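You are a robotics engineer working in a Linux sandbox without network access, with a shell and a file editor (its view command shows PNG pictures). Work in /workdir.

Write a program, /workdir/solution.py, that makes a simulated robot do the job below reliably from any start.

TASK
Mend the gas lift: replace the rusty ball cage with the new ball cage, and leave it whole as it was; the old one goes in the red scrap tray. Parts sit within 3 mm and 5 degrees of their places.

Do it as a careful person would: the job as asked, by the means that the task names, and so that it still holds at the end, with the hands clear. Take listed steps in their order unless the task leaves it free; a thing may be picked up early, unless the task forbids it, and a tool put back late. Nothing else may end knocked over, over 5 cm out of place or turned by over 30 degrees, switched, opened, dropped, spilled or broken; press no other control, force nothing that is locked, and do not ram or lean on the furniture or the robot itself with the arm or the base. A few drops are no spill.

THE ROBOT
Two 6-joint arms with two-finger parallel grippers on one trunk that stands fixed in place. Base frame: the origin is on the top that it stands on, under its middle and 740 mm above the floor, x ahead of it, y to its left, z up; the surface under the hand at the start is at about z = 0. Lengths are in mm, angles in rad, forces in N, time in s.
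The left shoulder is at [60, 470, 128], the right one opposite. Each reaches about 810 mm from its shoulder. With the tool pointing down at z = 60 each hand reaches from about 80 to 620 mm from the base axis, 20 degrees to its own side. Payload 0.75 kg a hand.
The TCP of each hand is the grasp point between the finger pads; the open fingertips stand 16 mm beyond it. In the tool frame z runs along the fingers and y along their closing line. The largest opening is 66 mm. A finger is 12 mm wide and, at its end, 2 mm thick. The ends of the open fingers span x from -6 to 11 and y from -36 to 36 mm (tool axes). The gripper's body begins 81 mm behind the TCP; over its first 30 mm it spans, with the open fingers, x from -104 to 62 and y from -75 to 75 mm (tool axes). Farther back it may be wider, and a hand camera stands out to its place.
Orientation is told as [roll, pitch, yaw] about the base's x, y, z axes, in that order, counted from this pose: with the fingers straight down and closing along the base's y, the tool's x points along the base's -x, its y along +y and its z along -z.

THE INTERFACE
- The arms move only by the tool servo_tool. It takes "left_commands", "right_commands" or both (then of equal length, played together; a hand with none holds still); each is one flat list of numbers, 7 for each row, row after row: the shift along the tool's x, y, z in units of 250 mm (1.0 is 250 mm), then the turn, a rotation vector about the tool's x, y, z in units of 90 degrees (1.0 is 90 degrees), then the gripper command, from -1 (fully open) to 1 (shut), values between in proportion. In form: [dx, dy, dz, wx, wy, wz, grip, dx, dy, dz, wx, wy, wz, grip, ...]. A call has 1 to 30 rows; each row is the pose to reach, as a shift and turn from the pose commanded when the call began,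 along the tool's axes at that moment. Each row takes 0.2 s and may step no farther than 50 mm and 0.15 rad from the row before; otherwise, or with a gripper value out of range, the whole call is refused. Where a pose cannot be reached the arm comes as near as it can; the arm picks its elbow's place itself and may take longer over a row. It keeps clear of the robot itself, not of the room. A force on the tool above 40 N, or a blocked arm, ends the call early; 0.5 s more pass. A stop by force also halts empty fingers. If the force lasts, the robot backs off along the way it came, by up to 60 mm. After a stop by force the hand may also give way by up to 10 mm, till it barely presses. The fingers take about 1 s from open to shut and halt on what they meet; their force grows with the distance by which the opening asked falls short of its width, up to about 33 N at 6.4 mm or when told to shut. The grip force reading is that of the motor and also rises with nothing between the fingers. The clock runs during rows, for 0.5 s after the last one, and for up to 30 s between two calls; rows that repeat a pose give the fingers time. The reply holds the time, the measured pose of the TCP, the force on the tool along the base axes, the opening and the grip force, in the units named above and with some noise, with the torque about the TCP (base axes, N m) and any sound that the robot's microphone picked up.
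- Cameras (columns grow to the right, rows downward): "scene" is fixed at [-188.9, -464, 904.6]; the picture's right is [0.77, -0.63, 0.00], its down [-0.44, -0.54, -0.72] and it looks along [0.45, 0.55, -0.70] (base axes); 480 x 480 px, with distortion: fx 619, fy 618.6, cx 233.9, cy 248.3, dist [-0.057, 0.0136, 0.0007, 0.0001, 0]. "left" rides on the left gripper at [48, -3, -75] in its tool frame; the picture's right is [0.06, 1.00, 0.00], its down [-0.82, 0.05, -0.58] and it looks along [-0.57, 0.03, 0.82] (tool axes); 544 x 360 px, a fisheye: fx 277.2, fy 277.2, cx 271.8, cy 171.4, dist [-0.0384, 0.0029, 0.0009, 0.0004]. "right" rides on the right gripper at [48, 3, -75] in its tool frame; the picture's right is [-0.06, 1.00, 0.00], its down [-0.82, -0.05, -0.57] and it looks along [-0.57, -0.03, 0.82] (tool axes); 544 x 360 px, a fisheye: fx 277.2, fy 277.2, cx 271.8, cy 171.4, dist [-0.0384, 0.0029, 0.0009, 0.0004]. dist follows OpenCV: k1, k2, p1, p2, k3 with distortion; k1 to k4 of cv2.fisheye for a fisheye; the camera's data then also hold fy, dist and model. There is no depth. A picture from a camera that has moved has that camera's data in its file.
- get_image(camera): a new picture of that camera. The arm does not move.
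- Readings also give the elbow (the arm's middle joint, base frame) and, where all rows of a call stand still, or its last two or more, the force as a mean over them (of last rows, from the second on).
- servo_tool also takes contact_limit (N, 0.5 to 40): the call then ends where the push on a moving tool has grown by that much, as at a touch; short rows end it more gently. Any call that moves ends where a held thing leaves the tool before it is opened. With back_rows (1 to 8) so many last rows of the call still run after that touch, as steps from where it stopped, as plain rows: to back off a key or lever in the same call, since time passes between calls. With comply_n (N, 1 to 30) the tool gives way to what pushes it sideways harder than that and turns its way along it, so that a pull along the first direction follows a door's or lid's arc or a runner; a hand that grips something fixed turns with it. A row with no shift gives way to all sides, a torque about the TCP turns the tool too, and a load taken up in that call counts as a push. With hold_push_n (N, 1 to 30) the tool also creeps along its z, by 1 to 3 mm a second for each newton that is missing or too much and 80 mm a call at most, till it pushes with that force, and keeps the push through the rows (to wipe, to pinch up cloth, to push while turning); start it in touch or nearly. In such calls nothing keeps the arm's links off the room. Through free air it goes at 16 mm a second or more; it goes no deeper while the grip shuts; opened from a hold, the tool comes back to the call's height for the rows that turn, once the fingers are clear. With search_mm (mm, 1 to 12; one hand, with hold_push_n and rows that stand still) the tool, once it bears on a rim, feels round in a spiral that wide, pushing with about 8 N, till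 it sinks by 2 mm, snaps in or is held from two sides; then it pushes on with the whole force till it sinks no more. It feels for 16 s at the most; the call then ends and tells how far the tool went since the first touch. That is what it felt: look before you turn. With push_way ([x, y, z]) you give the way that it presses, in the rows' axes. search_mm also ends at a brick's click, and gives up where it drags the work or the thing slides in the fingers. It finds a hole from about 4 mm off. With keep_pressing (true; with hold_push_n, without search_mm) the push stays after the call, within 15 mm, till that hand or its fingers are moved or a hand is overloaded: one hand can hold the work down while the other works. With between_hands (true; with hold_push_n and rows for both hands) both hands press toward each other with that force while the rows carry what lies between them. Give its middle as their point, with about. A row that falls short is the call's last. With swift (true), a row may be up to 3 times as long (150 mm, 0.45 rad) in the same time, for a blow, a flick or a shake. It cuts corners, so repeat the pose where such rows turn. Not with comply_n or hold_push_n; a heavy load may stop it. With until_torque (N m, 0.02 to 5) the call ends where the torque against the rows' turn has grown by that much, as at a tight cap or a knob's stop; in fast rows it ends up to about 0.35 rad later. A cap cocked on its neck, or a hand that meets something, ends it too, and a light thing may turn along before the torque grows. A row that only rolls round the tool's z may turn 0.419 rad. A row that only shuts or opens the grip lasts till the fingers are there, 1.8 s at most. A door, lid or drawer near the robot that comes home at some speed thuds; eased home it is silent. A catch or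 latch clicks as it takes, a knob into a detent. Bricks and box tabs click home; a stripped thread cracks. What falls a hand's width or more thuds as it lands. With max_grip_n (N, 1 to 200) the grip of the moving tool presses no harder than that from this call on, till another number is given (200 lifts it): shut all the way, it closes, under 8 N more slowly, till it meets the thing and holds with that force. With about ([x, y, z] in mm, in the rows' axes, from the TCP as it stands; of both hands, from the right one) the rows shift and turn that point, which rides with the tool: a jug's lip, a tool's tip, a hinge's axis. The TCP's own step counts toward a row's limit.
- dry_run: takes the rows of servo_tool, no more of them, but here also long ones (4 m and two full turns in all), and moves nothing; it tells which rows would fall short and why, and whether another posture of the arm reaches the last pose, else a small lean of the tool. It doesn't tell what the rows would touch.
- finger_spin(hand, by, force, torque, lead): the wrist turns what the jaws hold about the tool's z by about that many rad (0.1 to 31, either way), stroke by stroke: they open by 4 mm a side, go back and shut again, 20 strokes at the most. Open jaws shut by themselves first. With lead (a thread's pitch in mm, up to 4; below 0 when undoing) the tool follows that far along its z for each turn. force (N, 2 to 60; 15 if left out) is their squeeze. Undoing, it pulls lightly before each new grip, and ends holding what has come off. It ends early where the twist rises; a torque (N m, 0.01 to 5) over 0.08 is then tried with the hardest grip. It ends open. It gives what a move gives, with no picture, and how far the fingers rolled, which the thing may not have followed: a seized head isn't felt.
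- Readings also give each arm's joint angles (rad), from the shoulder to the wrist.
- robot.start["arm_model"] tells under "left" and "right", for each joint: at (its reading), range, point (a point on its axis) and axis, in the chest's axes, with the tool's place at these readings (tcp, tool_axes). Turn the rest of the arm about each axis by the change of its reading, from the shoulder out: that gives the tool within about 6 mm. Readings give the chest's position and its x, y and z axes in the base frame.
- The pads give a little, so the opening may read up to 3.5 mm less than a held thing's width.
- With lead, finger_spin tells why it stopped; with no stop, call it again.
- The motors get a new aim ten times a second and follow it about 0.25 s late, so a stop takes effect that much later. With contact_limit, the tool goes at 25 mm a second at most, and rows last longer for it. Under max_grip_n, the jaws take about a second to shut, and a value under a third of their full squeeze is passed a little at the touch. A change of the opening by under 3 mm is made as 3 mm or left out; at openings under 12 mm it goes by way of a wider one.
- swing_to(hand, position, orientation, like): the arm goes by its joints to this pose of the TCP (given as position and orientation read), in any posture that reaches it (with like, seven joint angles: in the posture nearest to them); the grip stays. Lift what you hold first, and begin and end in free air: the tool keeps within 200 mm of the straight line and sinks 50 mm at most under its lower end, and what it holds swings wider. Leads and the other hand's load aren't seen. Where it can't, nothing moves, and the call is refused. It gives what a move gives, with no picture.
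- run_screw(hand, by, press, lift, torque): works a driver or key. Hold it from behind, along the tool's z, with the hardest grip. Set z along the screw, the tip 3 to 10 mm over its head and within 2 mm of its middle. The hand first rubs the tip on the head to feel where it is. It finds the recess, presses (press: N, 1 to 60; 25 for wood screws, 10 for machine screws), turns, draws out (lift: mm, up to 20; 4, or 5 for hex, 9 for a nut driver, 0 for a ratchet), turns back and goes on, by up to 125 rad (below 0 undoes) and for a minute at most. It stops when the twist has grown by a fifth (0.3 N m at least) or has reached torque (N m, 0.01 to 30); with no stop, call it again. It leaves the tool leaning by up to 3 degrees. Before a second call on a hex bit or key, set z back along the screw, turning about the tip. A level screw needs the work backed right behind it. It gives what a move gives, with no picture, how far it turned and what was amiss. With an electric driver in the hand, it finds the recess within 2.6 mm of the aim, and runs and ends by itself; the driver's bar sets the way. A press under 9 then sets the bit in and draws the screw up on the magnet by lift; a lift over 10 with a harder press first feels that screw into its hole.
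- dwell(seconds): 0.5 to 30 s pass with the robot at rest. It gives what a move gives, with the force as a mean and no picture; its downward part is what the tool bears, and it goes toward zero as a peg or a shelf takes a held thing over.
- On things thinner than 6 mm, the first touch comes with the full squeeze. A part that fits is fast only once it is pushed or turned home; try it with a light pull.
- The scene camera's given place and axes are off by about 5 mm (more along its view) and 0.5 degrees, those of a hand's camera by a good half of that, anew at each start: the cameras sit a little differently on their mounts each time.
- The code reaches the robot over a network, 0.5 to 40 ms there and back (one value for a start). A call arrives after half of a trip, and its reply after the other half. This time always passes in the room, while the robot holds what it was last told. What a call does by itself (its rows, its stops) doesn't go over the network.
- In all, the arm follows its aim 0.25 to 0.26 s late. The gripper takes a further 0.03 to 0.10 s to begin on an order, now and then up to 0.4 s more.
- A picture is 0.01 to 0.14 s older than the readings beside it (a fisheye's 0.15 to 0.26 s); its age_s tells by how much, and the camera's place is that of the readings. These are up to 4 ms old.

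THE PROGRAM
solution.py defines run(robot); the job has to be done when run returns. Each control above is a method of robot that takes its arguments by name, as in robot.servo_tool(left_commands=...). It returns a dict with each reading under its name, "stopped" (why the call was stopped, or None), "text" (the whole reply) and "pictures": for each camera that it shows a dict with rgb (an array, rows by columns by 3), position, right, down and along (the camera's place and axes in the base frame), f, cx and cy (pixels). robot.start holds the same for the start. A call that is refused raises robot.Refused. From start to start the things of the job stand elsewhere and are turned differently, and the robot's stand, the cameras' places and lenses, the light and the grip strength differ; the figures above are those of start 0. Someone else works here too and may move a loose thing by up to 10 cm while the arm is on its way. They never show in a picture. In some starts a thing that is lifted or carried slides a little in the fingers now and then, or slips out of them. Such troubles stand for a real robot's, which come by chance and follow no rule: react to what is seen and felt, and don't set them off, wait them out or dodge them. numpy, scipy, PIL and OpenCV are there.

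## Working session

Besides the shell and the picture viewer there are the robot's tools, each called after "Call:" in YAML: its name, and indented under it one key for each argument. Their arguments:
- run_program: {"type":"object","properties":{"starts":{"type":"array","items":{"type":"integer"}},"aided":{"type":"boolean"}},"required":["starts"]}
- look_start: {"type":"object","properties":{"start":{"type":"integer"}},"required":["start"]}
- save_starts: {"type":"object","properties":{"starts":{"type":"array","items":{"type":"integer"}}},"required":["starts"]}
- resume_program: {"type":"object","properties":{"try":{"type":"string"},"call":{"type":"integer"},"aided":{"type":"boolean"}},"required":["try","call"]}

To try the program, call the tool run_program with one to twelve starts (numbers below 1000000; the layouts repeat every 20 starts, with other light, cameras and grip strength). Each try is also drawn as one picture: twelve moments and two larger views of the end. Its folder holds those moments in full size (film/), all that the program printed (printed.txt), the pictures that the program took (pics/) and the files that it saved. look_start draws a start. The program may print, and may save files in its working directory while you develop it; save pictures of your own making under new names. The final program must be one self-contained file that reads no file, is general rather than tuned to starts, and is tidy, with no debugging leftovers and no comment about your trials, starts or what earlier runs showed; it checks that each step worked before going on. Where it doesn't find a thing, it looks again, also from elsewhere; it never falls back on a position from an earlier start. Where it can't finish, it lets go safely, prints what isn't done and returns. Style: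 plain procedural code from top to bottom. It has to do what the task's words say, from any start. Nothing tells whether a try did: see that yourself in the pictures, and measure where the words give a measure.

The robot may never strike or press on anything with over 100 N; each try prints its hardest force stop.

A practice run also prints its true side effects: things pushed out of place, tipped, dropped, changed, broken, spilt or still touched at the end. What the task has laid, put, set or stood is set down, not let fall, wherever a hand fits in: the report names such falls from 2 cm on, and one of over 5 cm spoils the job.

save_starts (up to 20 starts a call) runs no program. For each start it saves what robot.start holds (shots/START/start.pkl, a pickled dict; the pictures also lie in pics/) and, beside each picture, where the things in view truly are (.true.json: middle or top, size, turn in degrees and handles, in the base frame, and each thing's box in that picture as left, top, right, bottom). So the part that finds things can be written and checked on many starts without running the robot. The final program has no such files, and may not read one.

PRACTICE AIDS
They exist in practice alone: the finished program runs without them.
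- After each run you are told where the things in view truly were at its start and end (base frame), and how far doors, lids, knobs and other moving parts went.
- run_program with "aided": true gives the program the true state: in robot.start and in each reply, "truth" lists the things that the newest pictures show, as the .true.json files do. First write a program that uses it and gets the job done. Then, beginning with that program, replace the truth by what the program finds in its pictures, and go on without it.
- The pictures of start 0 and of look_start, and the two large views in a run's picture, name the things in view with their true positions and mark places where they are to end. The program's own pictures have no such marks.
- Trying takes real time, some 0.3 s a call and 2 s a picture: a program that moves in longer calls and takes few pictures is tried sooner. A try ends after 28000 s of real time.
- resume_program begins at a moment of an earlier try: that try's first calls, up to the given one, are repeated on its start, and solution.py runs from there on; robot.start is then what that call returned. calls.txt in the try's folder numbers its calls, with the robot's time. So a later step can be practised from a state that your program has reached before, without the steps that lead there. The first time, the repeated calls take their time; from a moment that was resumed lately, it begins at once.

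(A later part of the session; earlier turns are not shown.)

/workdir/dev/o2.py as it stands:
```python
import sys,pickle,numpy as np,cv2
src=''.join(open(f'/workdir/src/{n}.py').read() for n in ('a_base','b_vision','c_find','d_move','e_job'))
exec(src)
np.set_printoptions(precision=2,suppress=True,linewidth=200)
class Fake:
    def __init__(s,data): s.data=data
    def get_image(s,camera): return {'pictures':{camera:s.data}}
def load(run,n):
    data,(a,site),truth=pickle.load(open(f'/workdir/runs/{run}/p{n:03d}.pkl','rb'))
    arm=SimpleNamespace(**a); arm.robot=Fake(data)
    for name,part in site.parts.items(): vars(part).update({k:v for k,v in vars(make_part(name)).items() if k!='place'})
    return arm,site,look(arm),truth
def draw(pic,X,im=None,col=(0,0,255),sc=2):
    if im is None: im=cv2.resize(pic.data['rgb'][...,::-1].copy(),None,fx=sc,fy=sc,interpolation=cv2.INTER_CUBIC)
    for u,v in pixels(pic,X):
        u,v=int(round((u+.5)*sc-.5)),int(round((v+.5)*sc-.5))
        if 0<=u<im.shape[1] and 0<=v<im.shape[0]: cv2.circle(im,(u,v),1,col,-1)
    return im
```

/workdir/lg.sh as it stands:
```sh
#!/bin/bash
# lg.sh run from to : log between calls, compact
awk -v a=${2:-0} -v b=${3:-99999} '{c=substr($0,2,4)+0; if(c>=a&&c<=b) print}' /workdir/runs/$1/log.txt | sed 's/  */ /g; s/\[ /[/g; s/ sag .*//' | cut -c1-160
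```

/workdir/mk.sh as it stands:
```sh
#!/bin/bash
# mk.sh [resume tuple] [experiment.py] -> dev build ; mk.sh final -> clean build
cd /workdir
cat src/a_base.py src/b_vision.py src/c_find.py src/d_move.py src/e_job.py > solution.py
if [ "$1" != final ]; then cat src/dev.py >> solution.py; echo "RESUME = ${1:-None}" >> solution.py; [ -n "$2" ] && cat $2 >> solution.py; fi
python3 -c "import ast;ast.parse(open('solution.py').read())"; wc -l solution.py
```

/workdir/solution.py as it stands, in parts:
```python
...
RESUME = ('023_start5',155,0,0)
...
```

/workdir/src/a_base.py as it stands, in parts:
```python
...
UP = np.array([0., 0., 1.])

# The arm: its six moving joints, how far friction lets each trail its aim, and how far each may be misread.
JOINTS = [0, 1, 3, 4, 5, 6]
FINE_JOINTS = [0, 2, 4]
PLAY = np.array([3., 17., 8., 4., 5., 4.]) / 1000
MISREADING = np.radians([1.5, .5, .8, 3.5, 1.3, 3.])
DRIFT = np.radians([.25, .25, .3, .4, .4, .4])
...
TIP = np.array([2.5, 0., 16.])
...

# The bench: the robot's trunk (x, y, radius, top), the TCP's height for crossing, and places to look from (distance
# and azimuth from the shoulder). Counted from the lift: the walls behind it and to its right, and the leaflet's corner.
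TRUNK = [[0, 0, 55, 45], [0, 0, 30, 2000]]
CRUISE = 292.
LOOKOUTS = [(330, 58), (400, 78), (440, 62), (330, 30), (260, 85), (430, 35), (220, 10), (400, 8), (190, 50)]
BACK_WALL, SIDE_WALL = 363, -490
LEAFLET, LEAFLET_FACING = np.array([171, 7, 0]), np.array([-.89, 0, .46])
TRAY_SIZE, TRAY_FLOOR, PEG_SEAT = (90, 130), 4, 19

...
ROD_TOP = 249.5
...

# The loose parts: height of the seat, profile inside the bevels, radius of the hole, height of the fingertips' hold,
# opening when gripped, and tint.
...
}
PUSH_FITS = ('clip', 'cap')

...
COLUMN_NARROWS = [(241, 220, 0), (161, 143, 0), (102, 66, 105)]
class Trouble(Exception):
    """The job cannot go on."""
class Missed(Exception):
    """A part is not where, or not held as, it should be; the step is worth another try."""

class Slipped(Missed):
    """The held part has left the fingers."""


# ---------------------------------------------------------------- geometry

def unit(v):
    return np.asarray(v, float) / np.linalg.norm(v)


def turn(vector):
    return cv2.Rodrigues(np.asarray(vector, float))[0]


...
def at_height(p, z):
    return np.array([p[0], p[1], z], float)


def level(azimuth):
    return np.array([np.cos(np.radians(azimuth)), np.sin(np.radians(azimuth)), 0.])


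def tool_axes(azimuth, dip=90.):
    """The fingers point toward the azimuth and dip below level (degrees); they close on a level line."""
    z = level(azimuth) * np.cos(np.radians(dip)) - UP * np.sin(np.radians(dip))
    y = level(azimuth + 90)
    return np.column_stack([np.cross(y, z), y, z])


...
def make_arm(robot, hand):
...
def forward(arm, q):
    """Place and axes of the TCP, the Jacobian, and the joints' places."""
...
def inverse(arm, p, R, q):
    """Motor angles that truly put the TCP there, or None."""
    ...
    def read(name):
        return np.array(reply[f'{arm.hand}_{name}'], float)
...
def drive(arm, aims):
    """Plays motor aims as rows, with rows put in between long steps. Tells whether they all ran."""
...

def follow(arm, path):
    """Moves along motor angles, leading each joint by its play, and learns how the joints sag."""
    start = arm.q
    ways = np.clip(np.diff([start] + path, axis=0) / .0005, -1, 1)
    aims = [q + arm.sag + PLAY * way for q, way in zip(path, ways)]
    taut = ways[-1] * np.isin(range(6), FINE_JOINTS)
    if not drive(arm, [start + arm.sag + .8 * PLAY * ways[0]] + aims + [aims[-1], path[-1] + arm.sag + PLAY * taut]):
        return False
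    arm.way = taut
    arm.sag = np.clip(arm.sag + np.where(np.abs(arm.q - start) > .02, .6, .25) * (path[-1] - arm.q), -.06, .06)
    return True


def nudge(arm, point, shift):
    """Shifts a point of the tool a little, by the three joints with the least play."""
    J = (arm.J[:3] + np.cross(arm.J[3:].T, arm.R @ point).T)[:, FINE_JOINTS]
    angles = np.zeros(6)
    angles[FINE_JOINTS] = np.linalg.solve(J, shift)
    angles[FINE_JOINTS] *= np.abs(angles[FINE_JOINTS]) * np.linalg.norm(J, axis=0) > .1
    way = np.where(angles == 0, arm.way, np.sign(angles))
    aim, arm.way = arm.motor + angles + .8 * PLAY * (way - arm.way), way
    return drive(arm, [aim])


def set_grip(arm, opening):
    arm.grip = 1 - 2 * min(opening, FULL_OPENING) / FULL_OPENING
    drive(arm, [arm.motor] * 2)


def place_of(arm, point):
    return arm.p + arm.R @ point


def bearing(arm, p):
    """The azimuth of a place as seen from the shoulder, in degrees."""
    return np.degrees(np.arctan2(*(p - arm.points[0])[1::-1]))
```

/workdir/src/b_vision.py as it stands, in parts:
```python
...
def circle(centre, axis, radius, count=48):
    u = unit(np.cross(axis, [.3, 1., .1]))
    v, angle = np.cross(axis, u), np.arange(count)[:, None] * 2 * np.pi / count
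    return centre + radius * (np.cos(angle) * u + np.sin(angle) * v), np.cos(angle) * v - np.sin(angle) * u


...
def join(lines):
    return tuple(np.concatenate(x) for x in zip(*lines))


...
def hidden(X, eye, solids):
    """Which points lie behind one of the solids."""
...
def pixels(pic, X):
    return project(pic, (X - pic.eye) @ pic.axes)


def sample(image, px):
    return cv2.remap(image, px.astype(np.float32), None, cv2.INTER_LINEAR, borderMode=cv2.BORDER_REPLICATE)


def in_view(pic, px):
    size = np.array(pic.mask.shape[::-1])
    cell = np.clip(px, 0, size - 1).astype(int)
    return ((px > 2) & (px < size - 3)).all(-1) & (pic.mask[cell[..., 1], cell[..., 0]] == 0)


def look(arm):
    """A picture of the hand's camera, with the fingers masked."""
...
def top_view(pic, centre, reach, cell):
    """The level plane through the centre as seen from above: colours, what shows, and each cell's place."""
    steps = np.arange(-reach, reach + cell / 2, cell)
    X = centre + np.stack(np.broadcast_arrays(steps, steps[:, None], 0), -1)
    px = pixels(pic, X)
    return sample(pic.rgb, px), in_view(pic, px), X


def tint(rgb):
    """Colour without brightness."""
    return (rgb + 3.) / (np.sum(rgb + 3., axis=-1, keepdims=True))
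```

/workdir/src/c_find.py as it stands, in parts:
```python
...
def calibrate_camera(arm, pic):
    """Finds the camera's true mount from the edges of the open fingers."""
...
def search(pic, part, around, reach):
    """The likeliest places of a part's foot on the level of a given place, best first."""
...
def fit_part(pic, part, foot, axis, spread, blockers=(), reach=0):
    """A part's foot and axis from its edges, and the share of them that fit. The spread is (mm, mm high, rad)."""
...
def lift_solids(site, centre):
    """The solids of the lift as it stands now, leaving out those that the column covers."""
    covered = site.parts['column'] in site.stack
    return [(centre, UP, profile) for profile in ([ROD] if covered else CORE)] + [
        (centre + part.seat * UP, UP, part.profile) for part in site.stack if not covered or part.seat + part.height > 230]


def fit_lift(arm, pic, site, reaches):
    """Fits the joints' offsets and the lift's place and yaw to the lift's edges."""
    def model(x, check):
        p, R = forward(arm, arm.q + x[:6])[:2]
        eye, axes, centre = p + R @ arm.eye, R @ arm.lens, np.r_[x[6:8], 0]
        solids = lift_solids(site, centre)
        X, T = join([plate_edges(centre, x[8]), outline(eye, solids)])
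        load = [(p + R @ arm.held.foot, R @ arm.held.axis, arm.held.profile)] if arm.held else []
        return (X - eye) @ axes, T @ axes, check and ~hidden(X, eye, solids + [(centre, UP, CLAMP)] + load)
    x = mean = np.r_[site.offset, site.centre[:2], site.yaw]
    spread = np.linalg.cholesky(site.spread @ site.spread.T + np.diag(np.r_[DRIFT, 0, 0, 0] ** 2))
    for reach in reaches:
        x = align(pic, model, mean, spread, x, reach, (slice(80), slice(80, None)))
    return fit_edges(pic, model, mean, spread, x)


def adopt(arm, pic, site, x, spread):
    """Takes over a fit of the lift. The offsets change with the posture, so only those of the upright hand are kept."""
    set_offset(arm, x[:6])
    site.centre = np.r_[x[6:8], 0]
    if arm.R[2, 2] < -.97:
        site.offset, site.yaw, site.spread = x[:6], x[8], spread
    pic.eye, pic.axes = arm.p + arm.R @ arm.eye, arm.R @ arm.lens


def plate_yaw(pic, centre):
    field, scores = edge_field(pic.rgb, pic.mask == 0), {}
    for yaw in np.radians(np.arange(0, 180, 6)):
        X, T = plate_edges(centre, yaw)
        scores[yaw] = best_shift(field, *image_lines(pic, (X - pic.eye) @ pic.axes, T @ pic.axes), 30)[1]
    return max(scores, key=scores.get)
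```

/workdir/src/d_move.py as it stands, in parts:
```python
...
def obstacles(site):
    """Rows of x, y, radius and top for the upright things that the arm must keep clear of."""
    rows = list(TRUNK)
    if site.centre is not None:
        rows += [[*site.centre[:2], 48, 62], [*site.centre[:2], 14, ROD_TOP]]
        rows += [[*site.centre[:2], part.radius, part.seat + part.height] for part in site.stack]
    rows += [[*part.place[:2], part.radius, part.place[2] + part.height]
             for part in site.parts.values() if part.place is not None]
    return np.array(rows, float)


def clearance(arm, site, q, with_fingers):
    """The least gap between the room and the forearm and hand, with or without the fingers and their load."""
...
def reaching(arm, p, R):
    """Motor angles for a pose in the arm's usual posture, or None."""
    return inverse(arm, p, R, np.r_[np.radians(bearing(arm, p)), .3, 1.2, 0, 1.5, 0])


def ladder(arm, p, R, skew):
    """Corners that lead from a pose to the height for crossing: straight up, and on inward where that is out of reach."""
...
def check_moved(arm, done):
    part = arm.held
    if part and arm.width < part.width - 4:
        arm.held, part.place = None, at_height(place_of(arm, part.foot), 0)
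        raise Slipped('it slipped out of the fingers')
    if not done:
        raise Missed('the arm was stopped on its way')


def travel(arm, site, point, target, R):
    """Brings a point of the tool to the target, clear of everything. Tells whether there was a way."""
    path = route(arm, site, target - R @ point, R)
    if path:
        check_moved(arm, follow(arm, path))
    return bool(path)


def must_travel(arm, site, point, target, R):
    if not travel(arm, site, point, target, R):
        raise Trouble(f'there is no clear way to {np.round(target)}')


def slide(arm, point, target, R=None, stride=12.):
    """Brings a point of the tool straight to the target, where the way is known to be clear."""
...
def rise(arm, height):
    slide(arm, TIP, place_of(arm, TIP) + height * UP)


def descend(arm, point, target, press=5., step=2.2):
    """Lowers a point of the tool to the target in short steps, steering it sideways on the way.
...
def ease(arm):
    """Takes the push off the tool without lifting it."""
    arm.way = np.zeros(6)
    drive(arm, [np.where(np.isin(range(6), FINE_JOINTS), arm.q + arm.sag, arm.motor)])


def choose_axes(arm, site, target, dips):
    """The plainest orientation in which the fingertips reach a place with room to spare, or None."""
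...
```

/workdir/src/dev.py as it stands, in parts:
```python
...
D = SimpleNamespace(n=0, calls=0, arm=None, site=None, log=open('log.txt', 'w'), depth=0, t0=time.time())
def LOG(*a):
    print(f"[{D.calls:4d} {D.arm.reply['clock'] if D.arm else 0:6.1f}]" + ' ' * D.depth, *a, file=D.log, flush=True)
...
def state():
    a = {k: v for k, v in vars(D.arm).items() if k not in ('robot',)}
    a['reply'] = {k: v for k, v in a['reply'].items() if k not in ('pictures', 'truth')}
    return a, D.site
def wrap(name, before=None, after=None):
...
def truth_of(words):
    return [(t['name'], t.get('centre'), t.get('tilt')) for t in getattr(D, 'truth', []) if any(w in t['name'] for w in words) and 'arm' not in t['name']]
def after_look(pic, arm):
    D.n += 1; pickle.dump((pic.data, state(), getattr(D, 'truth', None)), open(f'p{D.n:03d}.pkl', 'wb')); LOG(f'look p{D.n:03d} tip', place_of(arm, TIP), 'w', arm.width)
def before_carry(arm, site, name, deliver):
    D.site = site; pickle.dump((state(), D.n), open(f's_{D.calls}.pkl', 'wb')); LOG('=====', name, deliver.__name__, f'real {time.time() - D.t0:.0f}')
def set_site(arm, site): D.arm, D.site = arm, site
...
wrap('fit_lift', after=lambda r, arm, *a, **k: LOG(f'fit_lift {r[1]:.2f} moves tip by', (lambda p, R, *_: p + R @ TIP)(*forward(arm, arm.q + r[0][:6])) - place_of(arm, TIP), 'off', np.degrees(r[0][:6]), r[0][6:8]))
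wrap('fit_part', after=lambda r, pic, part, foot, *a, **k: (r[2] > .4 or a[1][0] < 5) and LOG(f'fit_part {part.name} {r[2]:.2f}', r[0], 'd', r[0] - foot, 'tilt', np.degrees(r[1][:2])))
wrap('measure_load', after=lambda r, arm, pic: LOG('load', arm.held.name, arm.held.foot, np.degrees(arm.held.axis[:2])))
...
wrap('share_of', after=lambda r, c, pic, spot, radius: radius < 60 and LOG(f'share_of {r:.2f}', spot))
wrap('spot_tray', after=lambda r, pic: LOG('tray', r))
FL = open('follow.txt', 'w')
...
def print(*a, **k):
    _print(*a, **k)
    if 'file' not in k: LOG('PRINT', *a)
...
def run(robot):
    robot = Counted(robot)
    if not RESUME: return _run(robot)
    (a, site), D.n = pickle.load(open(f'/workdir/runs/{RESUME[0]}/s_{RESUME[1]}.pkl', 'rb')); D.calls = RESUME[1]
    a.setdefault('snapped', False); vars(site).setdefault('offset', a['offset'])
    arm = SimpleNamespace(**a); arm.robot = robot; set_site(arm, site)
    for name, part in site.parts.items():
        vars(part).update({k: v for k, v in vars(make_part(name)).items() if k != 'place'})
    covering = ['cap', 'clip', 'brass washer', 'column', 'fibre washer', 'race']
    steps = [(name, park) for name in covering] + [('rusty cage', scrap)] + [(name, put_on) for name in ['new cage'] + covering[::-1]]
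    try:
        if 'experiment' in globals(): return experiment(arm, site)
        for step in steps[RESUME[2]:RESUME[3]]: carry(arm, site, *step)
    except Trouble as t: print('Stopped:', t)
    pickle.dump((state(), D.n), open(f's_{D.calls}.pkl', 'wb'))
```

```bash
cd /workdir && cat > /tmp/x.py <<'E'
exec(open('/workdir/dev/o2.py').read())
import glob
names={'cap':'column end cap','clip':'retaining clip','brass washer':'brass washer','fibre washer':'fibre washer','race':'bearing race','new cage':'new ball cage','rusty cage':'rusty ball cage'}
for r in ('017_start0','023_start1','023_start2','023_start5','023_start9'):
    acc={}
    for f in sorted(glob.glob(f'runs/{r}/p0*.pkl'))[3:34]:
        n=int(f[-7:-4])
        try: arm,site,pic,t=load(r,n)
        except Exception as e: continue
        if site.centre is None or not t: continue
        C=[x for x in t if x['name'] in('outer column','bearing race','column end cap') and abs(x['centre'][2]-200)<60 and np.linalg.norm(np.array(x['centre'][:2])-site.centre[:2])<15]
        for name,tn in names.items():
            for x in t:
                if x['name']==tn and x['centre'][2]<30:
                    part=site.parts[name]
                    g=search(pic,part,at_height(x['centre'],x['foot_top_z'][0]),25)
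                    if not g: continue
                    foot,_,share=fit_part(pic,part,g[0],UP,(6,2,.02))
                    if share<.6: continue
                    X=circle(foot+part.height*UP,UP,.68*part.radius)[0]
                    px=pixels(pic,X)
                    if not in_view(pic,px).all(): continue
                    c=sample(pic.rgb,px[None])[0]
                    ring=sample(pic.rgb,pixels(pic,circle(foot,UP,45)[0])[None])[0]
                    acc.setdefault(name,[]).append(np.r_[np.median(tint(c),0),c.sum(1).mean()/3,np.median(ring.sum(1))/3])
    print(r,'table',site.table)
    for k,v in acc.items(): print('   ',k.ljust(13),len(v),np.mean(v,0),np.std(v,0))
E
python3 /tmp/x.py
```

```text
017_start0 table [0.28 0.38 0.34]
    new cage      11 [  0.33   0.33   0.34 216.76 131.57] [ 0.    0.    0.   30.73 10.54]
    cap           2 [  0.3    0.33   0.37 138.64 106.6 ] [0.   0.   0.   1.31 1.49]
    clip          2 [  0.49   0.39   0.12 136.84 107.21] [ 0.02  0.01  0.02 15.02 10.74]
    rusty cage    11 [ 0.46  0.3   0.24 74.29 90.98] [ 0.01  0.    0.   14.21 13.91]
    brass washer  1 [  0.43   0.38   0.19 109.55  93.67] [0. 0. 0. 0. 0.]
    fibre washer  2 [  0.55   0.23   0.22  95.82 110.  ] [0.   0.   0.   1.9  0.77]
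    race          1 [  0.3    0.33   0.37  97.09 124.07] [0. 0. 0. 0. 0.]
023_start1 table [0.28 0.38 0.33]
    new cage      11 [  0.33   0.34   0.33 215.15 123.85] [0.   0.   0.   6.02 4.19]
    cap           2 [  0.31   0.33   0.36 129.36  98.81] [0.   0.   0.   0.34 0.62]
    clip          1 [  0.51   0.4    0.09 140.74 108.46] [0. 0. 0. 0. 0.]
023_start2 table [0.31 0.38 0.3 ]
    new cage      16 [  0.36   0.34   0.31 210.29 124.8 ] [0.   0.   0.   9.33 3.53]
    cap           4 [  0.34   0.33   0.33 123.79  91.16] [0.   0.   0.   2.04 1.57]
    clip          5 [  0.52   0.38   0.09 134.75  97.79] [0.01 0.   0.01 1.07 3.03]
    brass washer  4 [  0.47   0.37   0.16  99.64 101.94] [0.   0.   0.   4.43 1.96]
    fibre washer  5 [  0.58   0.23   0.19  96.6  106.89] [0.01 0.   0.   4.45 3.11]
    race          2 [  0.33   0.33   0.34  95.52 113.34] [0.   0.   0.   2.15 2.74]
023_start5 table [0.28 0.38 0.34]
    cap           4 [  0.3    0.33   0.37 119.84  90.15] [0.   0.   0.   3.88 2.92]
    new cage      10 [  0.33   0.34   0.33 191.36 107.86] [ 0.    0.    0.   16.72 20.26]
    clip          3 [  0.49   0.39   0.12 129.75  99.53] [0.01 0.   0.01 3.39 0.89]
    brass washer  3 [  0.43   0.38   0.19  91.3  100.08] [0.   0.   0.   5.29 2.62]
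023_start9 table [0.29 0.38 0.33]
    new cage      7 [  0.34   0.34   0.33 206.03 118.89] [0.   0.   0.   5.9  3.72]
    cap           1 [  0.31   0.33   0.36 114.5   87.08] [0. 0. 0. 0. 0.]
```

```bash
cd /workdir && cp -r src src_v2 && python3 - <<'E'
import re
def sub(path, old, new, count=1):
    s=open(path).read(); assert old in s, old[:50]; open(path,'w').write(s.replace(old,new,count))
a='src/a_base.py'
sub(a,"""# The arm: its six moving joints, how far friction lets each trail its aim, and how far each may be misread.
JOINTS = [0, 1, 3, 4, 5, 6]
FINE_JOINTS = [0, 2, 4]
PLAY = np.array([3., 17., 8., 4., 5., 4.]) / 1000
""","""# The arm: its six moving joints, how far friction lets each trail its aim, how far each gives to the arm's weight per
# mm of lever, and how far each may be misread.
JOINTS = [0, 1, 3, 4, 5, 6]
FINE_JOINTS = [0, 2, 4]
PLAY = np.array([3., 17.5, 7., 5., 4.5, 4.]) / 1000
GIVE, BALANCED_LEVER = np.array([0, 7.5e-5, 1.7e-5, 0, 0, 0]), 220
""")
sub(a,"""# The bench: the robot's trunk (x, y, radius, top), the TCP's height for crossing, and places to look from (distance
# and azimuth from the shoulder). Counted from the lift: the walls behind it and to its right, and the leaflet's corner.""",
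"""# The bench: the robot's trunk (x, y, radius, top), the TCP's height for crossing, and poses to look from (distance and
# azimuth from the shoulder, dip). Counted from the lift: the walls behind it and to its right, and the leaflet's corner.""")
sub(a,"LOOKOUTS = [(330, 58), (400, 78), (440, 62), (330, 30), (260, 85), (430, 35), (220, 10), (400, 8), (190, 50)]",
"""LOOKOUTS = [(435, 58, 90), (300, 76, 60), (330, 58, 90), (400, 78, 90), (330, 30, 90), (260, 85, 90), (430, 35, 90),
            (220, 10, 90), (400, 8, 90), (190, 50, 90), (300, 40, 60), (300, 8, 60)]""")
sub(a,"TRAY_SIZE, TRAY_FLOOR, PEG_SEAT = (90, 130), 4, 19","TRAY_FLOOR, PEG_SEAT = 4, 19")
s=open(a).read()
i,j=s.index("# The loose parts:"),s.index("PUSH_FITS =")
s=s[:i]+'''# The loose parts: heights of foot and top on the lift, diameter, profile inside the bevels, radius of the hole, height
# of the fingertips' hold, and tint.
GREY = (.32, .33, .35)
PARTS = {
    'cap': (225, 260, 54, [(27, 0), (27, 27.7), (23.1, 35)], 0, 12, GREY),
    'clip': (238, 248, 22, [(10.4, .4), (10.4, 9.6)], 4.3, 1.5, (.505, .39, .105)),
    'brass washer': (233, 237, 28, [(13.8, .2), (13.8, 3.8)], 4.6, .3, (.445, .38, .175)),
    'column': (73, 233, 50, [(25, 0), (25, 115), (23.1, 159.5)], 4.6, 105, GREY),
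    'fibre washer': (226, 229.5, 24, [(11.9, .1), (11.9, 3.4)], 4.6, 1.4, (.565, .23, .205)),
    'race': (222, 226, 26, [(12.8, .2), (12.8, 3.8)], 4.6, 0, GREY),
    'rusty cage': (216, 222, 24, [(11.6, .7), (11.6, 5.3)], 4.6, 1.6, (.47, .305, .225)),
    'new cage': (216, 222, 24, [(11.6, .7), (11.6, 5.3)], 4.6, 1, GREY),
}
COVERING = ['cap', 'clip', 'brass washer', 'column', 'fibre washer', 'race']
'''+s[j:]
s=s.replace('''class Slipped(Missed):
    """The held part has left the fingers."""


''','''class Slipped(Missed):
    """The held part has left the fingers."""


''')
i,j=s.index("def follow("),s.index("def nudge(")
s=s[:i]+'''def centred(arm, q):
    """The motor aims that leave each joint at these angles in the middle of its play."""
    return q + arm.sag + GIVE * (forward(arm, q)[2][2] + BALANCED_LEVER)


def follow(arm, path):
    """Moves along motor angles, leading each joint by its play, and learns how the joints sag."""
    start = arm.q
    ways = np.clip(np.diff([start] + path, axis=0) / .0005, -1, 1)
    aims = [centred(arm, q) + PLAY * way for q, way in zip(path, ways)]
    taut = ways[-1] * np.isin(range(6), FINE_JOINTS)
    if not drive(arm, [centred(arm, start) + .8 * PLAY * ways[0], *aims, aims[-1], centred(arm, path[-1]) + PLAY * taut]):
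        return False
    arm.way = taut
    arm.sag = np.clip(arm.sag + np.where((arm.q - start) * ways[-1] > .01, .4, .15) * (path[-1] - arm.q), -.04, .04)
    return True


'''+s[j:]
open(a,'w').write(s)

d='src/d_move.py'
sub(d,"arm.q + arm.sag, arm.motor)","centred(arm, arm.q), arm.motor)")
sub(d,"if part and arm.width < part.width - 4:","if part and arm.width < part.width - 6:")
sub(d,"part.radius, part.seat + part.height] for part in site.stack]","part.radius, part.top] for part in site.stack]")

c='src/c_find.py'
sub(c,"if not covered or part.seat + part.height > 230]","if not covered or part.top > 230]")
sub(c,"""    x = mean = np.r_[site.offset, site.centre[:2], site.yaw]
    spread = np.linalg.cholesky(site.spread @ site.spread.T + np.diag(np.r_[DRIFT, 0, 0, 0] ** 2))
    for reach in reaches:""","""    mean = np.r_[site.offset, site.centre[:2], site.yaw]
    variance = site.spread @ site.spread.T + np.diag(np.r_[DRIFT, 0, 0, 0] ** 2)
    if site.touch is not None and is_upright(arm):
        mean, variance = pin_height(arm, site, mean, variance)
    x, spread = mean, np.linalg.cholesky(variance)
    for reach in reaches:""")
sub(c,"def fit_lift(",'''def is_upright(arm):
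    return arm.R[2, 2] < -.97


def pin_height(arm, site, mean, variance):
    """Narrows the joints' offsets to those with which the fingertips were at the cap's top when they touched it."""
    p, R, J, _ = forward(arm, site.touch + mean[:6])
    slope = np.r_[J[2] + np.cross(J[3:].T, R @ TIP)[:, 2], 0, 0, 0]
    gain = variance @ slope / (slope @ variance @ slope + .1 ** 2)
    return mean + gain * (site.parts['cap'].top - (p + R @ TIP)[2]), variance - np.outer(gain, slope @ variance)


def fit_lift(''')
sub(c,"    if arm.R[2, 2] < -.97:\n        site.offset","    if is_upright(arm):\n        site.offset")
E
cat > src/e_job.py <<'E'


# ---------------------------------------------------------------- looking about

def make_part(name):
    seat, top, width, profile, hole, hold, colour = PARTS[name]
    column = name == 'column'
    return SimpleNamespace(name=name, seat=seat, top=top, width=width, profile=profile, hole=hole, hold=hold,
                           tint=np.array(colour), radius=profile[0][0], height=profile[-1][1], ring=top - seat < 12,
                           dip=60 if column else 90, point=TIP - [0, 0, 5 * column], place=None)


def around_shoulder(arm, distance, azimuth, z):
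    return at_height(arm.points[0] + distance * level(azimuth), z)


def lookouts(arm, site, near=None):
    """Pictures from one place after another: first over a given place and round it, then over the whole table."""
    poses = [(around_shoulder(arm, distance, azimuth, 280), dip) for distance, azimuth, dip in LOOKOUTS]
    if near is not None:
        out, side = level(bearing(arm, near)), level(bearing(arm, near) + 90)
        poses = [(near + a * out + b * side + z * UP, 90)
                 for a, b, z in ((-10, 0, 70), (0, 0, 170), (-70, 70, 170), (-70, -70, 170))] + poses
    for place, dip in poses:
        if travel(arm, site, TIP, place, tool_axes(bearing(arm, place), dip)):
            yield look(arm)


def gaze(pic):
    """The middle and the reach of what a picture shows of the table in front of the fingers."""
    ray = unit(pic.axes @ [0, -.25, 1])
    distance = -pic.eye[2] / ray[2]
    return pic.eye + distance * ray, .75 * distance


def find_lift(arm, site):
    """Calibrates the camera, notes the table's colour, and finds the lift by its cap and plate."""
    for distance, azimuth in ((240, 15), (280, 25), (220, 0)):
        must_travel(arm, site, TIP, around_shoulder(arm, distance, azimuth, 240), tool_axes(azimuth))
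        pic = look(arm)
        if calibrate_camera(arm, pic):
            break
    else:
        raise Trouble("the hand's camera does not show the fingers clearly")
    site.table = np.median(tint(pic.rgb[20:120, 170:370]), axis=(0, 1))
    cap = site.parts['cap']
    for distance, azimuth, dip in LOOKOUTS:
        if dip == 90 and travel(arm, site, TIP, around_shoulder(arm, distance, azimuth, 300), tool_axes(azimuth)):
            pic = look(arm)
            for foot in search(pic, cap, at_height(arm.p + 60 * level(azimuth), cap.seat), 160):
                site.centre = at_height(foot, 0)
                site.yaw, site.spread = plate_yaw(pic, site.centre), np.diag(np.r_[MISREADING, 20, 20, .06])
                x, share, spread = fit_lift(arm, pic, site, (36, 8))
                if share > .6:
                    return adopt(arm, pic, site, x, spread)
            site.centre = None
    raise Trouble('the gas lift was not found')


def look_at_lift(arm, site):
    """A picture of the lift, from which the arm's true pose is corrected."""
    pic = look(arm)
    for reaches in ((), (10,), (24, 8)):
        x, share, spread = fit_lift(arm, pic, site, reaches)
        if share > .5:
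            adopt(arm, pic, site, x, spread)
            return pic
    raise Missed('the lift does not look as it should')


def share_of(colour, pic, spot, radius):
    """How much of what shows of a round patch has this colour; all of it if nothing shows."""
    rgb, valid, X = top_view(pic, spot, radius, radius / 16)
    inside = valid & (np.linalg.norm(X - spot, axis=2) < radius)
    return np.mean(np.linalg.norm(tint(rgb[inside]) - colour, axis=1) < .07) if inside.sum() > 50 else 1.


def resembles(pic, site, part, foot, axis):
    """Whether the thing at this place lies on the bench, is no other known part, and has this part's colour."""
    face, bench = (sample(pic.rgb, pixels(pic, circle(*ring)[0])[None])[0]
                   for ring in ((foot + part.height * axis, axis, .7 * part.radius), (at_height(foot, 0), UP, 45)))
    pale = np.mean(face) > 1.25 * np.median(bench.mean(1))
    return (np.linalg.norm(np.median(tint(face), axis=0) - part.tint) < .08 and share_of(site.table, pic, foot, 70) > .15
            and pale == {'new cage': True, 'race': False}.get(part.name, pale)
            and all(other is part or other.place is None or np.linalg.norm((foot - other.place)[:2]) > 15
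                    for other in site.parts.values()))


def guesses_on_edge(pic, site, part, around, reach):
    """Feet and axes that a ring standing on its edge might have, from the patches of its colour and size."""
    rgb, valid, X = top_view(pic, at_height(around, part.radius), reach, 1.)
    alike = valid & (np.linalg.norm(tint(rgb) - part.tint, axis=2) < np.linalg.norm(tint(rgb) - site.table, axis=2))
    for blob in cv2.findContours(alike.astype(np.uint8), cv2.RETR_EXTERNAL, cv2.CHAIN_APPROX_SIMPLE)[0]:
        (column, row), size, _ = cv2.minAreaRect(blob)
        if 1.5 * part.radius < max(size) < 3.5 * part.radius and min(size) > 2:
            middle = X[round(row), round(column)]
            for yaw in range(0, 180, 15):
                axis = level(yaw) * np.sign(level(yaw) @ (pic.eye - middle))
                yield middle - part.height / 2 * axis, axis


def identify(pic, site, part, around, reach):
    """The foot and axis of a part that the picture shows within reach of a place, or None twice."""
    guesses = [(foot, UP) for z in [0] + [PEG_SEAT] * (part.name == 'new cage')
               for foot in search(pic, part, at_height(around, z), reach)]
    guesses += guesses_on_edge(pic, site, part, around, reach) if part.ring else []
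    best = -np.inf, None, None
    for guess, axis in guesses:
        foot, _, share = fit_part(pic, part, guess, axis, (6, 1.5, .02))
        merit = share + .1 * axis[2] - np.linalg.norm(foot - around) / 1500
        if share > .5 and merit > best[0] and resembles(pic, site, part, foot, axis):
            best = merit, at_height(foot, guess[2]), axis
    return best[1:]


def spot_tray(arm, pic):
    """The spot that lies deepest inside what a picture shows of the red tray, that depth, and the tray's tint."""
    middle, reach = gaze(pic)
    rgb, valid, X = top_view(pic, at_height(middle, 14), reach, 2)
    colour, load = tint(rgb), [(place_of(arm, arm.held.foot), arm.R @ arm.held.axis, arm.held.profile)]
    red = (colour[..., 0] > .5) & (colour[..., 1] < colour[..., 2] + .07) & valid
    red[red] = ~hidden(X[red], pic.eye, load)
    depth = 2 * cv2.distanceTransform(np.pad(red, 1).astype(np.uint8), cv2.DIST_L2, 5)[1:-1, 1:-1]
    deepest = depth > depth.max() - 5
    return at_height(np.median(X[deepest], axis=0), TRAY_FLOOR), depth.max(), np.median(colour[deepest], axis=0)


# ---------------------------------------------------------------- handling the parts

def open_for(arm, part):
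    set_grip(arm, part.width + 13)


def topple(arm, part, foot, axis):
    """Pushes over a ring that stands on its edge, with the shut fingertips."""
    start = at_height(foot - 20 * axis, 1.3 * part.radius)
    set_grip(arm, 0)
    slide(arm, TIP, at_height(start, place_of(arm, TIP)[2]))
    slide(arm, TIP, start)
    slide(arm, TIP, start + (22 + part.height) * axis, stride=4)
    rise(arm, 30)
    open_for(arm, part)


def find_part(arm, site, part):
    """Finds a loose part, lays it flat if need be, and leaves the fingers above it. Gives the tool's axes for taking it."""
    for pic in lookouts(arm, site, None if part.place is None else part.place + part.height * UP):
        foot, axis = identify(pic, site, part, *gaze(pic))
        for _ in range(6):
            if foot is None:
                break
            part.place = foot
            R = choose_axes(arm, site, foot + part.hold * UP, [part.dip])
            if R is None or not travel(arm, site, part.point, foot + (part.height + 30) * UP, R):
                break
            foot, axis = identify(look(arm), site, part, foot, 45)
            if foot is not None and np.linalg.norm(foot - part.place) < 10:
                if axis[2]:
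                    part.place = foot
                    return R
                topple(arm, part, foot, axis)
    raise Trouble(f'the {part.name} was not found within reach')


def feel_top(arm, site, part, press=5.):
    """Feels how far the lift's top lies above where this part's top belongs. The first touch fixes the heights."""
    above = at_height(site.centre, max(ROD_TOP, part.top) + 14)
    R = tool_axes(bearing(arm, above))
    open_for(arm, part)
    must_travel(arm, site, TIP, above, R)
    look_at_lift(arm, site)
    if part.top < ROD_TOP - 5:
        slide(arm, TIP, at_height(site.centre, part.top + 10), R)
    set_grip(arm, 14)
    touched = descend(arm, TIP, at_height(site.centre, part.top - 9), press)
    ease(arm)
    excess = place_of(arm, TIP)[2] - part.top
    if touched and site.touch is None:
        site.touch, excess = arm.q, 0.
    open_for(arm, part)
    return excess


def grasp(arm, part, foot, R, flat):
    """Lowers the open fingers round a part and shuts them; round a flat one, till they touch what it lies on."""
    if place_of(arm, part.point)[2] > foot[2] + part.hold + 14:
        slide(arm, part.point, foot + (part.hold + 10) * UP, R)
    if part.name == 'column':
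        foot = fit_part(look(arm), part, foot, UP, (4, 3, .005), reach=16)[0]
    if descend(arm, part.point, foot + (-8 if flat else part.hold) * UP):
        ease(arm)
        foot = at_height(foot, place_of(arm, TIP)[2] - .3) if flat else foot
    part.foot, part.axis = arm.R.T @ (at_height(place_of(arm, part.point), foot[2]) - arm.p), arm.R.T @ UP
    set_grip(arm, 0)
    if not -4.5 < arm.width - part.width < 1:
        width = arm.width
        open_for(arm, part)
        rise(arm, part.height - part.hold + 20)
        raise Missed(f'the fingers shut to {width:.1f} mm, not on it')
    arm.held, part.place = part, None


def measure_load(arm, pic):
    """Measures how the held part sits in the fingers."""
    part = arm.held
    for spread, reach in (((1.5, .8, .03), 6), ((4, 4, .15), 24)):
        foot, axis, share = fit_part(pic, part, place_of(arm, part.foot), arm.R @ part.axis, spread, reach=reach)
        if share > .5:
            part.foot, part.axis = arm.R.T @ (foot - arm.p), arm.R.T @ axis
            return


def release(arm):
    part, arm.held = arm.held, None
    ease(arm)
    open_for(arm, part)


def upright(arm, R):
    """Tool axes near the given ones in which the held part stands upright."""
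    return turn(np.cross(R @ arm.held.axis, UP)) @ R


def take_off(arm, site, part):
    """Takes the topmost part off the lift. One that is missing may have clung inside the column and dropped out of it."""
    excess = feel_top(arm, site, part)
    if excess < -2:
        site.stack.remove(part)
        part.place = site.parts['column'].place if part.place is None else part.place
        slide(arm, TIP, at_height(site.centre, ROD_TOP + 14))
        raise Missed('it is not on the lift')
    foot = at_height(site.centre, place_of(arm, TIP)[2] - part.top + part.seat)
    R = tool_axes(bearing(arm, foot), part.dip)
    if part.name == 'column':
        rise(arm, 30)
        slide(arm, part.point, at_height(foot, ROD_TOP + 20), R)
    grasp(arm, part, foot, R, part.name == 'brass washer')
    slide(arm, part.foot, at_height(place_of(arm, part.foot), ROD_TOP + 14), R)
    site.stack.remove(part)


def pick_up(arm, site, part):
    """Takes a part from where it lies, first moving the column away if that stands over it."""
    column = site.parts['column']
    if part.ring and part.place is not None and column.place is not None and np.linalg.norm(part.place - column.place) < 60:
        carry(arm, site, column, park)
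    open_for(arm, part)
    R = find_part(arm, site, part)
    grasp(arm, part, part.place, R, part.ring and part.place[2] == 0)
    rise(arm, 35)


def set_down(arm, site, spot, R, colour):
    """Lowers the held part onto a place and lets go, if the place is bare and has this colour. Tells whether it did."""
    part = arm.held
    if R is None or not travel(arm, site, part.foot, spot + 110 * UP, R):
        return False
    pic = look(arm)
    measure_load(arm, pic)
    if part.dip == 90 and share_of(colour, pic, spot - 5 * level(bearing(arm, spot)), 22) < .9:
        return False
    slide(arm, part.foot, spot + 14 * UP, upright(arm, R) if part.name == 'column' else R, 30)
    if not descend(arm, part.foot, spot - 12 * UP) or place_of(arm, part.foot)[2] > spot[2] + 12:
        rise(arm, 40)
        return False
    part.place = at_height(place_of(arm, part.foot), spot[2])
    release(arm)
    rise(arm, part.height - part.hold + 25)
    return True


def park(arm, site):
    """Sets the held part down on a free place of the table; the tall column beyond the others, with more room."""
    part = arm.held
    distances, first, room = ((420, 480), 10, 85) if part.name == 'column' else ((250, 315, 190), 0, 36)
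    for distance in distances:
        for azimuth in [*range(first, 66, 2), *range(first - 2, -16, -2)]:
            spot, things = around_shoulder(arm, distance, azimuth, 0), obstacles(site)
            if (np.linalg.norm(things[:, :2] - spot[:2], axis=1) > things[:, 2] + part.radius + room).all():
                if set_down(arm, site, spot, choose_axes(arm, site, spot + part.hold * UP, [part.dip]), site.table):
                    return
    raise Trouble(f'there is no free place for the {part.name}')


def scrap(arm, site):
    """Sets the held part down in the scrap tray."""
    for enough in (36, 28, 22):
        for pic in lookouts(arm, site):
            spot, depth, colour = spot_tray(arm, pic)
            if depth > enough:
                if set_down(arm, site, spot, choose_axes(arm, site, spot, [90, 75, 60]), colour):
                    return
                break
    raise Trouble('the scrap tray was not found within reach')


def pass_narrow(arm, site, R, top, bottom, height):
    """Feels the held part's way down the lift's axis, trying again a little aside where it meets an edge."""
    part = arm.held
    point = part.foot + height * part.axis
    for attempt in range(6 if part.name == 'column' else 4):
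        axis = site.centre + height * UP + level(137 * attempt) * min(attempt, 1) * (.9 if part.ring else 1.8)
        if attempt or part.name == 'column':
            slide(arm, point, axis + top * UP, R)
        if not descend(arm, point, axis + bottom * UP, 6) or place_of(arm, part.foot)[2] < part.seat + 4.5:
            return True
    return False


def lower_onto_lift(arm, site, R):
    """Lowers the held part from above the rod to its seat, and presses it home if it is a push fit."""
    part = arm.held
    narrows = COLUMN_NARROWS if part.name == 'column' else [(ROD_TOP + 9, part.seat - 7, 0)]
    if not all(pass_narrow(arm, site, R, *narrow) for narrow in narrows):
        slide(arm, part.foot, at_height(site.centre, ROD_TOP + 22), R)
        raise Missed('it does not go down to its seat')
    if part.name in PUSH_FITS and not arm.snapped:
        descend(arm, part.foot, at_height(site.centre, part.seat - 3), 14)
    release(arm)


def put_on(arm, site):
    """Puts the held part on the lift and feels whether it sits at its height."""
    part, azimuth = arm.held, bearing(arm, site.centre)
    R, above = tool_axes(azimuth, part.dip), at_height(site.centre, ROD_TOP + 22)
    column = part.name == 'column'
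    must_travel(arm, site, part.foot, above - 110 * column * (level(azimuth) + level(azimuth + 90)), R)
    measure_load(arm, look_at_lift(arm, site))
    if column:
        R = upright(arm, R)
        slide(arm, part.foot, above, R)
    try:
        lower_onto_lift(arm, site, R)
    except Slipped:
        open_for(arm, part)
    loose = part.name in PUSH_FITS and not arm.snapped
    site.stack.append(part)
    slide(arm, TIP, at_height(place_of(arm, TIP), max(ROD_TOP, part.top) + 14))
    excess = feel_top(arm, site, part, 31 if loose else 5)
    slide(arm, TIP, at_height(site.centre, max(ROD_TOP, part.top) + 14))
    part.place = None if excess > -2 else site.centre
    if abs(excess) > 1.5:
        raise Missed(f"the lift's top is {excess:.1f} mm off")


def carry(arm, site, part, deliver):
    """Takes a part from the lift or the table and delivers it, beginning anew where a step fails."""
    for _ in range(7):
        try:
            if arm.held is None:
                (take_off if part in site.stack else pick_up)(arm, site, part)
            return deliver(arm, site)
        except Missed as missed:
            print(f'{part.name}: {missed}; trying again')
    raise Trouble(f'the {part.name} could not be moved')


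def withdraw(arm, site):
    """Sets down whatever is still held and takes the hand back to where it began."""
    try:
        if arm.held:
            park(arm, site)
        travel(arm, site, np.zeros(3), *arm.home)
    except (Trouble, Missed, arm.robot.Refused) as trouble:
        print('The hand could not be withdrawn:', trouble)


# ---------------------------------------------------------------- the job

def run(robot):
    arm = make_arm(robot, 'right')
    parts = {name: make_part(name) for name in PARTS}
    site = SimpleNamespace(parts=parts, stack=[parts[name] for name in ['rusty cage'] + COVERING[::-1]],
                           centre=None, offset=arm.offset, touch=None)
    steps = [(name, park) for name in COVERING] + [('rusty cage', scrap)]
    steps += [(name, put_on) for name in ['new cage'] + COVERING[::-1]]
    try:
        find_lift(arm, site)
        while steps:
            name, deliver = steps[0]
            carry(arm, site, parts[name], deliver)
            del steps[0]
        print('Done: the new ball cage is in, the lift is whole, and the rusty cage lies in the scrap tray.')
    except (Trouble, Missed, robot.Refused) as trouble:
        print(f'Stopped: {trouble}.')
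        print('Not done:', ', '.join(f"{deliver.__name__.replace('_', ' ')} the {name}" for name, deliver in steps))
    withdraw(arm, site)
E
python3 - <<'E'
p='/workdir/src/dev.py'; s=open(p).read()
s=s.replace("""def before_carry(arm, site, name, deliver):
    D.site = site; pickle.dump((state(), D.n), open(f's_{D.calls}.pkl', 'wb')); LOG('=====', name, deliver.__name__,""","""def before_carry(arm, site, part, deliver):
    D.site = site; pickle.dump((state(), D.n), open(f's_{D.calls}.pkl', 'wb')); LOG('=====', part.name, deliver.__name__,""")
s=s.replace("wrap('spot_tray', after=lambda r, pic: LOG('tray', r))","""wrap('spot_tray', after=lambda r, arm, pic: LOG('tray', r[0], f'{r[1]:.0f}'))
wrap('feel_top', after=lambda r, arm, site, part, *a: LOG(f'FELT {part.name} {r:.1f} tip', place_of(arm, TIP), a))
wrap('identify', after=lambda r, pic, site, part, *a: LOG('identify', part.name, *r))
wrap('topple', before=lambda *a: LOG('TOPPLE'))
wrap('grasp', after=lambda r, arm, part, foot, *a: LOG(f'GRASPED {part.name} w {arm.width} tip-foot', place_of(arm, part.point) - foot))""")
s=s.replace("wrap('fit_part', after=lambda r, pic, part, foot, *a, **k: (r[2] > .4 or a[1][0] < 5) and","wrap('fit_part', after=lambda r, pic, part, foot, *a, **k: (r[2] > .4 and a[0][2] or a[1][0] < 5) and")
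s=s.replace("    a.setdefault('snapped', False); vars(site).setdefault('offset', a['offset'])","    vars(site).setdefault('touch', None)")
s=s.replace("""        for step in steps[RESUME[2]:RESUME[3]]: carry(arm, site, *step)""","""        for name, deliver in steps[RESUME[2]:RESUME[3]]: carry(arm, site, site.parts[name], deliver)
        if RESUME[3] > 13: withdraw(arm, site)""")
s=s.replace("""'w', arm.width)
def before_carry""","""'w', arm.width, [(n[:5], c, t) for n, c, t in truth_of([arm.held.name.split()[0]])] if arm.held else '')
def before_carry""")
open(p,'w').write(s)
E
./mk.sh; cat > /tmp/x.py <<'E'
exec(open('/workdir/dev/o2.py').read())
import glob,time
arm,site,pic,t=load('025_start5',20)
t0=time.time();print('edge',identify(pic,site,site.parts['fibre washer'],*gaze(pic)),time.time()-t0)
for f in sorted(glob.glob('runs/023_start2/p0*.pkl'))[37:]:
    n=int(f[-7:-4]); arm,site,pic,t=load('023_start2',n)
    t0=time.time()
    print(n,place_of(arm,TIP),[(x['centre'],x['tilt']) for x in t if 'rusty' in x['name']],identify(pic,site,site.parts['rusty cage'],*gaze(pic)),round(time.time()-t0,1))
for n in range(18,26):
    arm,site,pic,t=load('023_start2',n); print(n,spot_tray(arm,pic),[x.get('centre') for x in t if 'red scrap' in x['name']])
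E
python3 /tmp/x.py
```

```text
1163 solution.py
edge (array([ 476.22, -391.16,   11.9 ]), array([-0.71, -0.71, -0.  ])) 0.3520627021789551
38 [ 156.39 -267.6    77.6 ] [([193.0, -176.0, 3.0], 0)] (array([ 196.2 , -176.83,    0.  ]), array([0., 0., 1.])) 0.5
18 (array([350.08,  74.96,   4.  ]), np.float32(10.3938), array([0.64, 0.21, 0.16], dtype=float32)) [None]
19 (array([237.21, 133.62,   4.  ]), np.float32(14.387599), array([0.63, 0.2 , 0.17], dtype=float32)) [None]
20 (array([336.12,  87.51,   4.  ]), np.float32(16.0), array([0.6 , 0.22, 0.18], dtype=float32)) [None]
21 (array([ 431.06, -258.64,    4.  ]), np.float32(2.0), array([0.32, 0.38, 0.3 ], dtype=float32)) [None]
22 (array([  98.18, -118.15,    4.  ]), np.float32(4.0), array([0.32, 0.37, 0.3 ], dtype=float32)) [None]
23 (array([304.12,  87.21,   4.  ]), np.float32(45.937992), array([0.59, 0.22, 0.19], dtype=float32)) [None]
24 (array([ 368.52, -417.87,    4.  ]), np.float32(4.3938), array([0.33, 0.36, 0.31], dtype=float32)) [None]
25 (array([ 552.16, -406.79,    4.  ]), np.float32(0.0), array([0.34, 0.34, 0.31], dtype=float32)) [None]
```

```bash
cd /workdir && ./lg.sh 023_start2 197 300 | cut -c1-130 | head -30
```

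```text
[197 268.1] STOPPED stopped in row 10 (right hand): the held thing left the tool; the commanded pose is now the measured one
[197 268.1] TEXT ['heard: thud']
[197 271.2] PRINT rusty cage: it slipped out of the fingers; trying again
[198 272.9] grip 37.4 -> 37.0 tip [165.4 -244.8 278.6] F [-0.4 0.2 0.4]
[199 275.4] travel True [154.9 -267.4 75.3] miss [1.5 -0.2 2.3] [0.7 0.3 -0.7]
[200 275.4] look p038 tip [156.4 -267.6 77.6] w 37.0
[200 275.4] fit_part rusty cage 0.89 [196.3 -176.7 -0.5] d [0.7 0.6 -0.5] tilt [-0.0 0.2]
[200 275.4] fit_part rusty cage 0.80 [225.1 -285.2 0.4] d [0.4 -0.3 0.4] tilt [-0.3 -0.0]
[200 275.4] travel False [196.3 -176.7 35.3] miss [-39.9 -90.9 42.3] [0.5 0.7 -60.9]
[200 275.4] travel False [131.5 -317.2 155.3] miss [24.8 49.6 -77.7] [0.7 0.3 -0.7]
[200 275.4] travel False [47.0 -332.8 155.3] miss [109.4 65.2 -77.7] [0.6 0.5 -31.2]
[200 275.4] travel False [173.8 -392.1 155.3] miss [-17.4 124.5 -77.7] [0.8 0.1 29.8]
[200 275.4] travel False [234.9 -190.2 270.0] miss [-78.5 -77.4 -192.4] [0.7 0.3 6.2]
[200 275.4] travel False [143.2 -78.8 270.0] miss [13.2 -188.8 -192.4] [0.7 0.4 -13.8]
[200 275.4] travel False [266.6 -81.6 270.0] miss [-110.2 -186.0 -192.4] [0.7 0.3 2.2]
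[200 275.4] travel False [345.8 -305.1 270.0] miss [-189.4 37.5 -192.4] [0.8 0.1 34.2]
[200 275.4] travel False [82.7 -211.1 270.0] miss [73.7 -56.5 -192.4] [0.7 0.5 -20.8]
[200 275.4] travel False [412.2 -223.5 270.0] miss [-255.8 -44.1 -192.4] [0.8 0.1 29.2]
[200 275.4] travel False [276.7 -431.9 270.0] miss [-120.3 164.3 -192.4] [0.8 -0.0 54.2]
[200 275.4] travel False [456.1 -414.4 270.0] miss [-299.7 146.8 -192.4] [0.8 -0.1 56.2]
[200 275.4] travel False [182.1 -324.6 270.0] miss [-25.7 57.0 -192.4] [0.8 0.2 14.2]
[200 275.4] PRINT Stopped: the rusty cage was not found within reach
```

```bash
cd /workdir && cat > /tmp/x.py <<'E'
exec(open('/workdir/dev/o2.py').read())
arm,site,pic,t=load('023_start2',38)
site.parts['rusty cage'].place=np.array([196.3,-176.7,0])
print(arm.q,arm.limits.T,clearance(arm,site,arm.q,False),clearance(arm,site,arm.q,True))
print(ladder(arm,arm.p,arm.R,0))
q=arm.q
for z in range(100,310,20):
    q1=inverse(arm,at_height(arm.p,z),arm.R,q); print(z,q1,None if q1 is None else clearance(arm,site,q1,False)); q=q if q1 is None else q1
print('reach map (vertical hand): rows z, cols r')
rs=list(range(120,280,20))+[500,550,600,620]
print('    ',rs)
for z in (16,60,100,150,200,250,292,330):
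    print(z,[int(reaching(arm,around_shoulder(arm,r,40,z),tool_axes(40)) is not None) for r in rs])
E
python3 /tmp/x.py
```

```text
[ 1.11 -0.33  2.38  0.04  1.1  -0.06] [[-3.05 -1.82  0.03 -3.05 -1.83 -3.05]
 [ 3.05  1.22  3.11  3.05  2.2   3.05]] 33.37697870849695 33.37697870849695
[(array([ 157.57, -265.55,  292.  ]), array([[-0.44, -0.9 , -0.01],
       [-0.9 ,  0.44,  0.01],
       [-0.01,  0.01, -1.  ]]))]
100 [ 1.11 -0.34  2.36  0.04  1.13 -0.06] 30.28261512145923
120 [ 1.11 -0.37  2.32  0.03  1.21 -0.06] 21.812378665934034
140 [ 1.11 -0.4   2.27  0.03  1.28 -0.06] 15.098760661595179
160 [ 1.11 -0.41  2.21  0.03  1.36 -0.06] 10.009808495207722
180 [ 1.11 -0.43  2.15  0.03  1.43 -0.06] 6.419761364367446
200 [ 1.11 -0.44  2.09  0.03  1.5  -0.06] 4.2160510729625
220 [ 1.11 -0.44  2.03  0.03  1.56 -0.06] 3.303328357061673
240 [ 1.11 -0.44  1.96  0.03  1.63 -0.05] 3.605692625926622
260 [ 1.11 -0.43  1.89  0.03  1.7  -0.05] 5.068056315126228
280 [ 1.11 -0.42  1.81  0.03  1.76 -0.05] 7.657406866706992
300 [ 1.11 -0.41  1.74  0.03  1.83 -0.05] 11.364661334882726
reach map (vertical hand): rows z, cols r
     [120, 140, 160, 180, 200, 220, 240, 260, 500, 550, 600, 620]
16 [1, 1, 1, 1, 1, 1, 1, 1, 1, 1, 0, 0]
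60 [1, 1, 1, 1, 1, 1, 1, 1, 1, 1, 0, 0]
100 [1, 1, 1, 1, 1, 1, 1, 1, 1, 1, 0, 0]
150 [1, 1, 1, 1, 1, 1, 1, 1, 1, 1, 0, 0]
200 [1, 1, 1, 1, 1, 1, 1, 1, 1, 0, 0, 0]
250 [1, 1, 1, 1, 1, 1, 1, 1, 1, 0, 0, 0]
292 [1, 1, 1, 1, 1, 1, 1, 1, 0, 0, 0, 0]
330 [1, 1, 1, 1, 1, 1, 1, 1, 0, 0, 0, 0]
```

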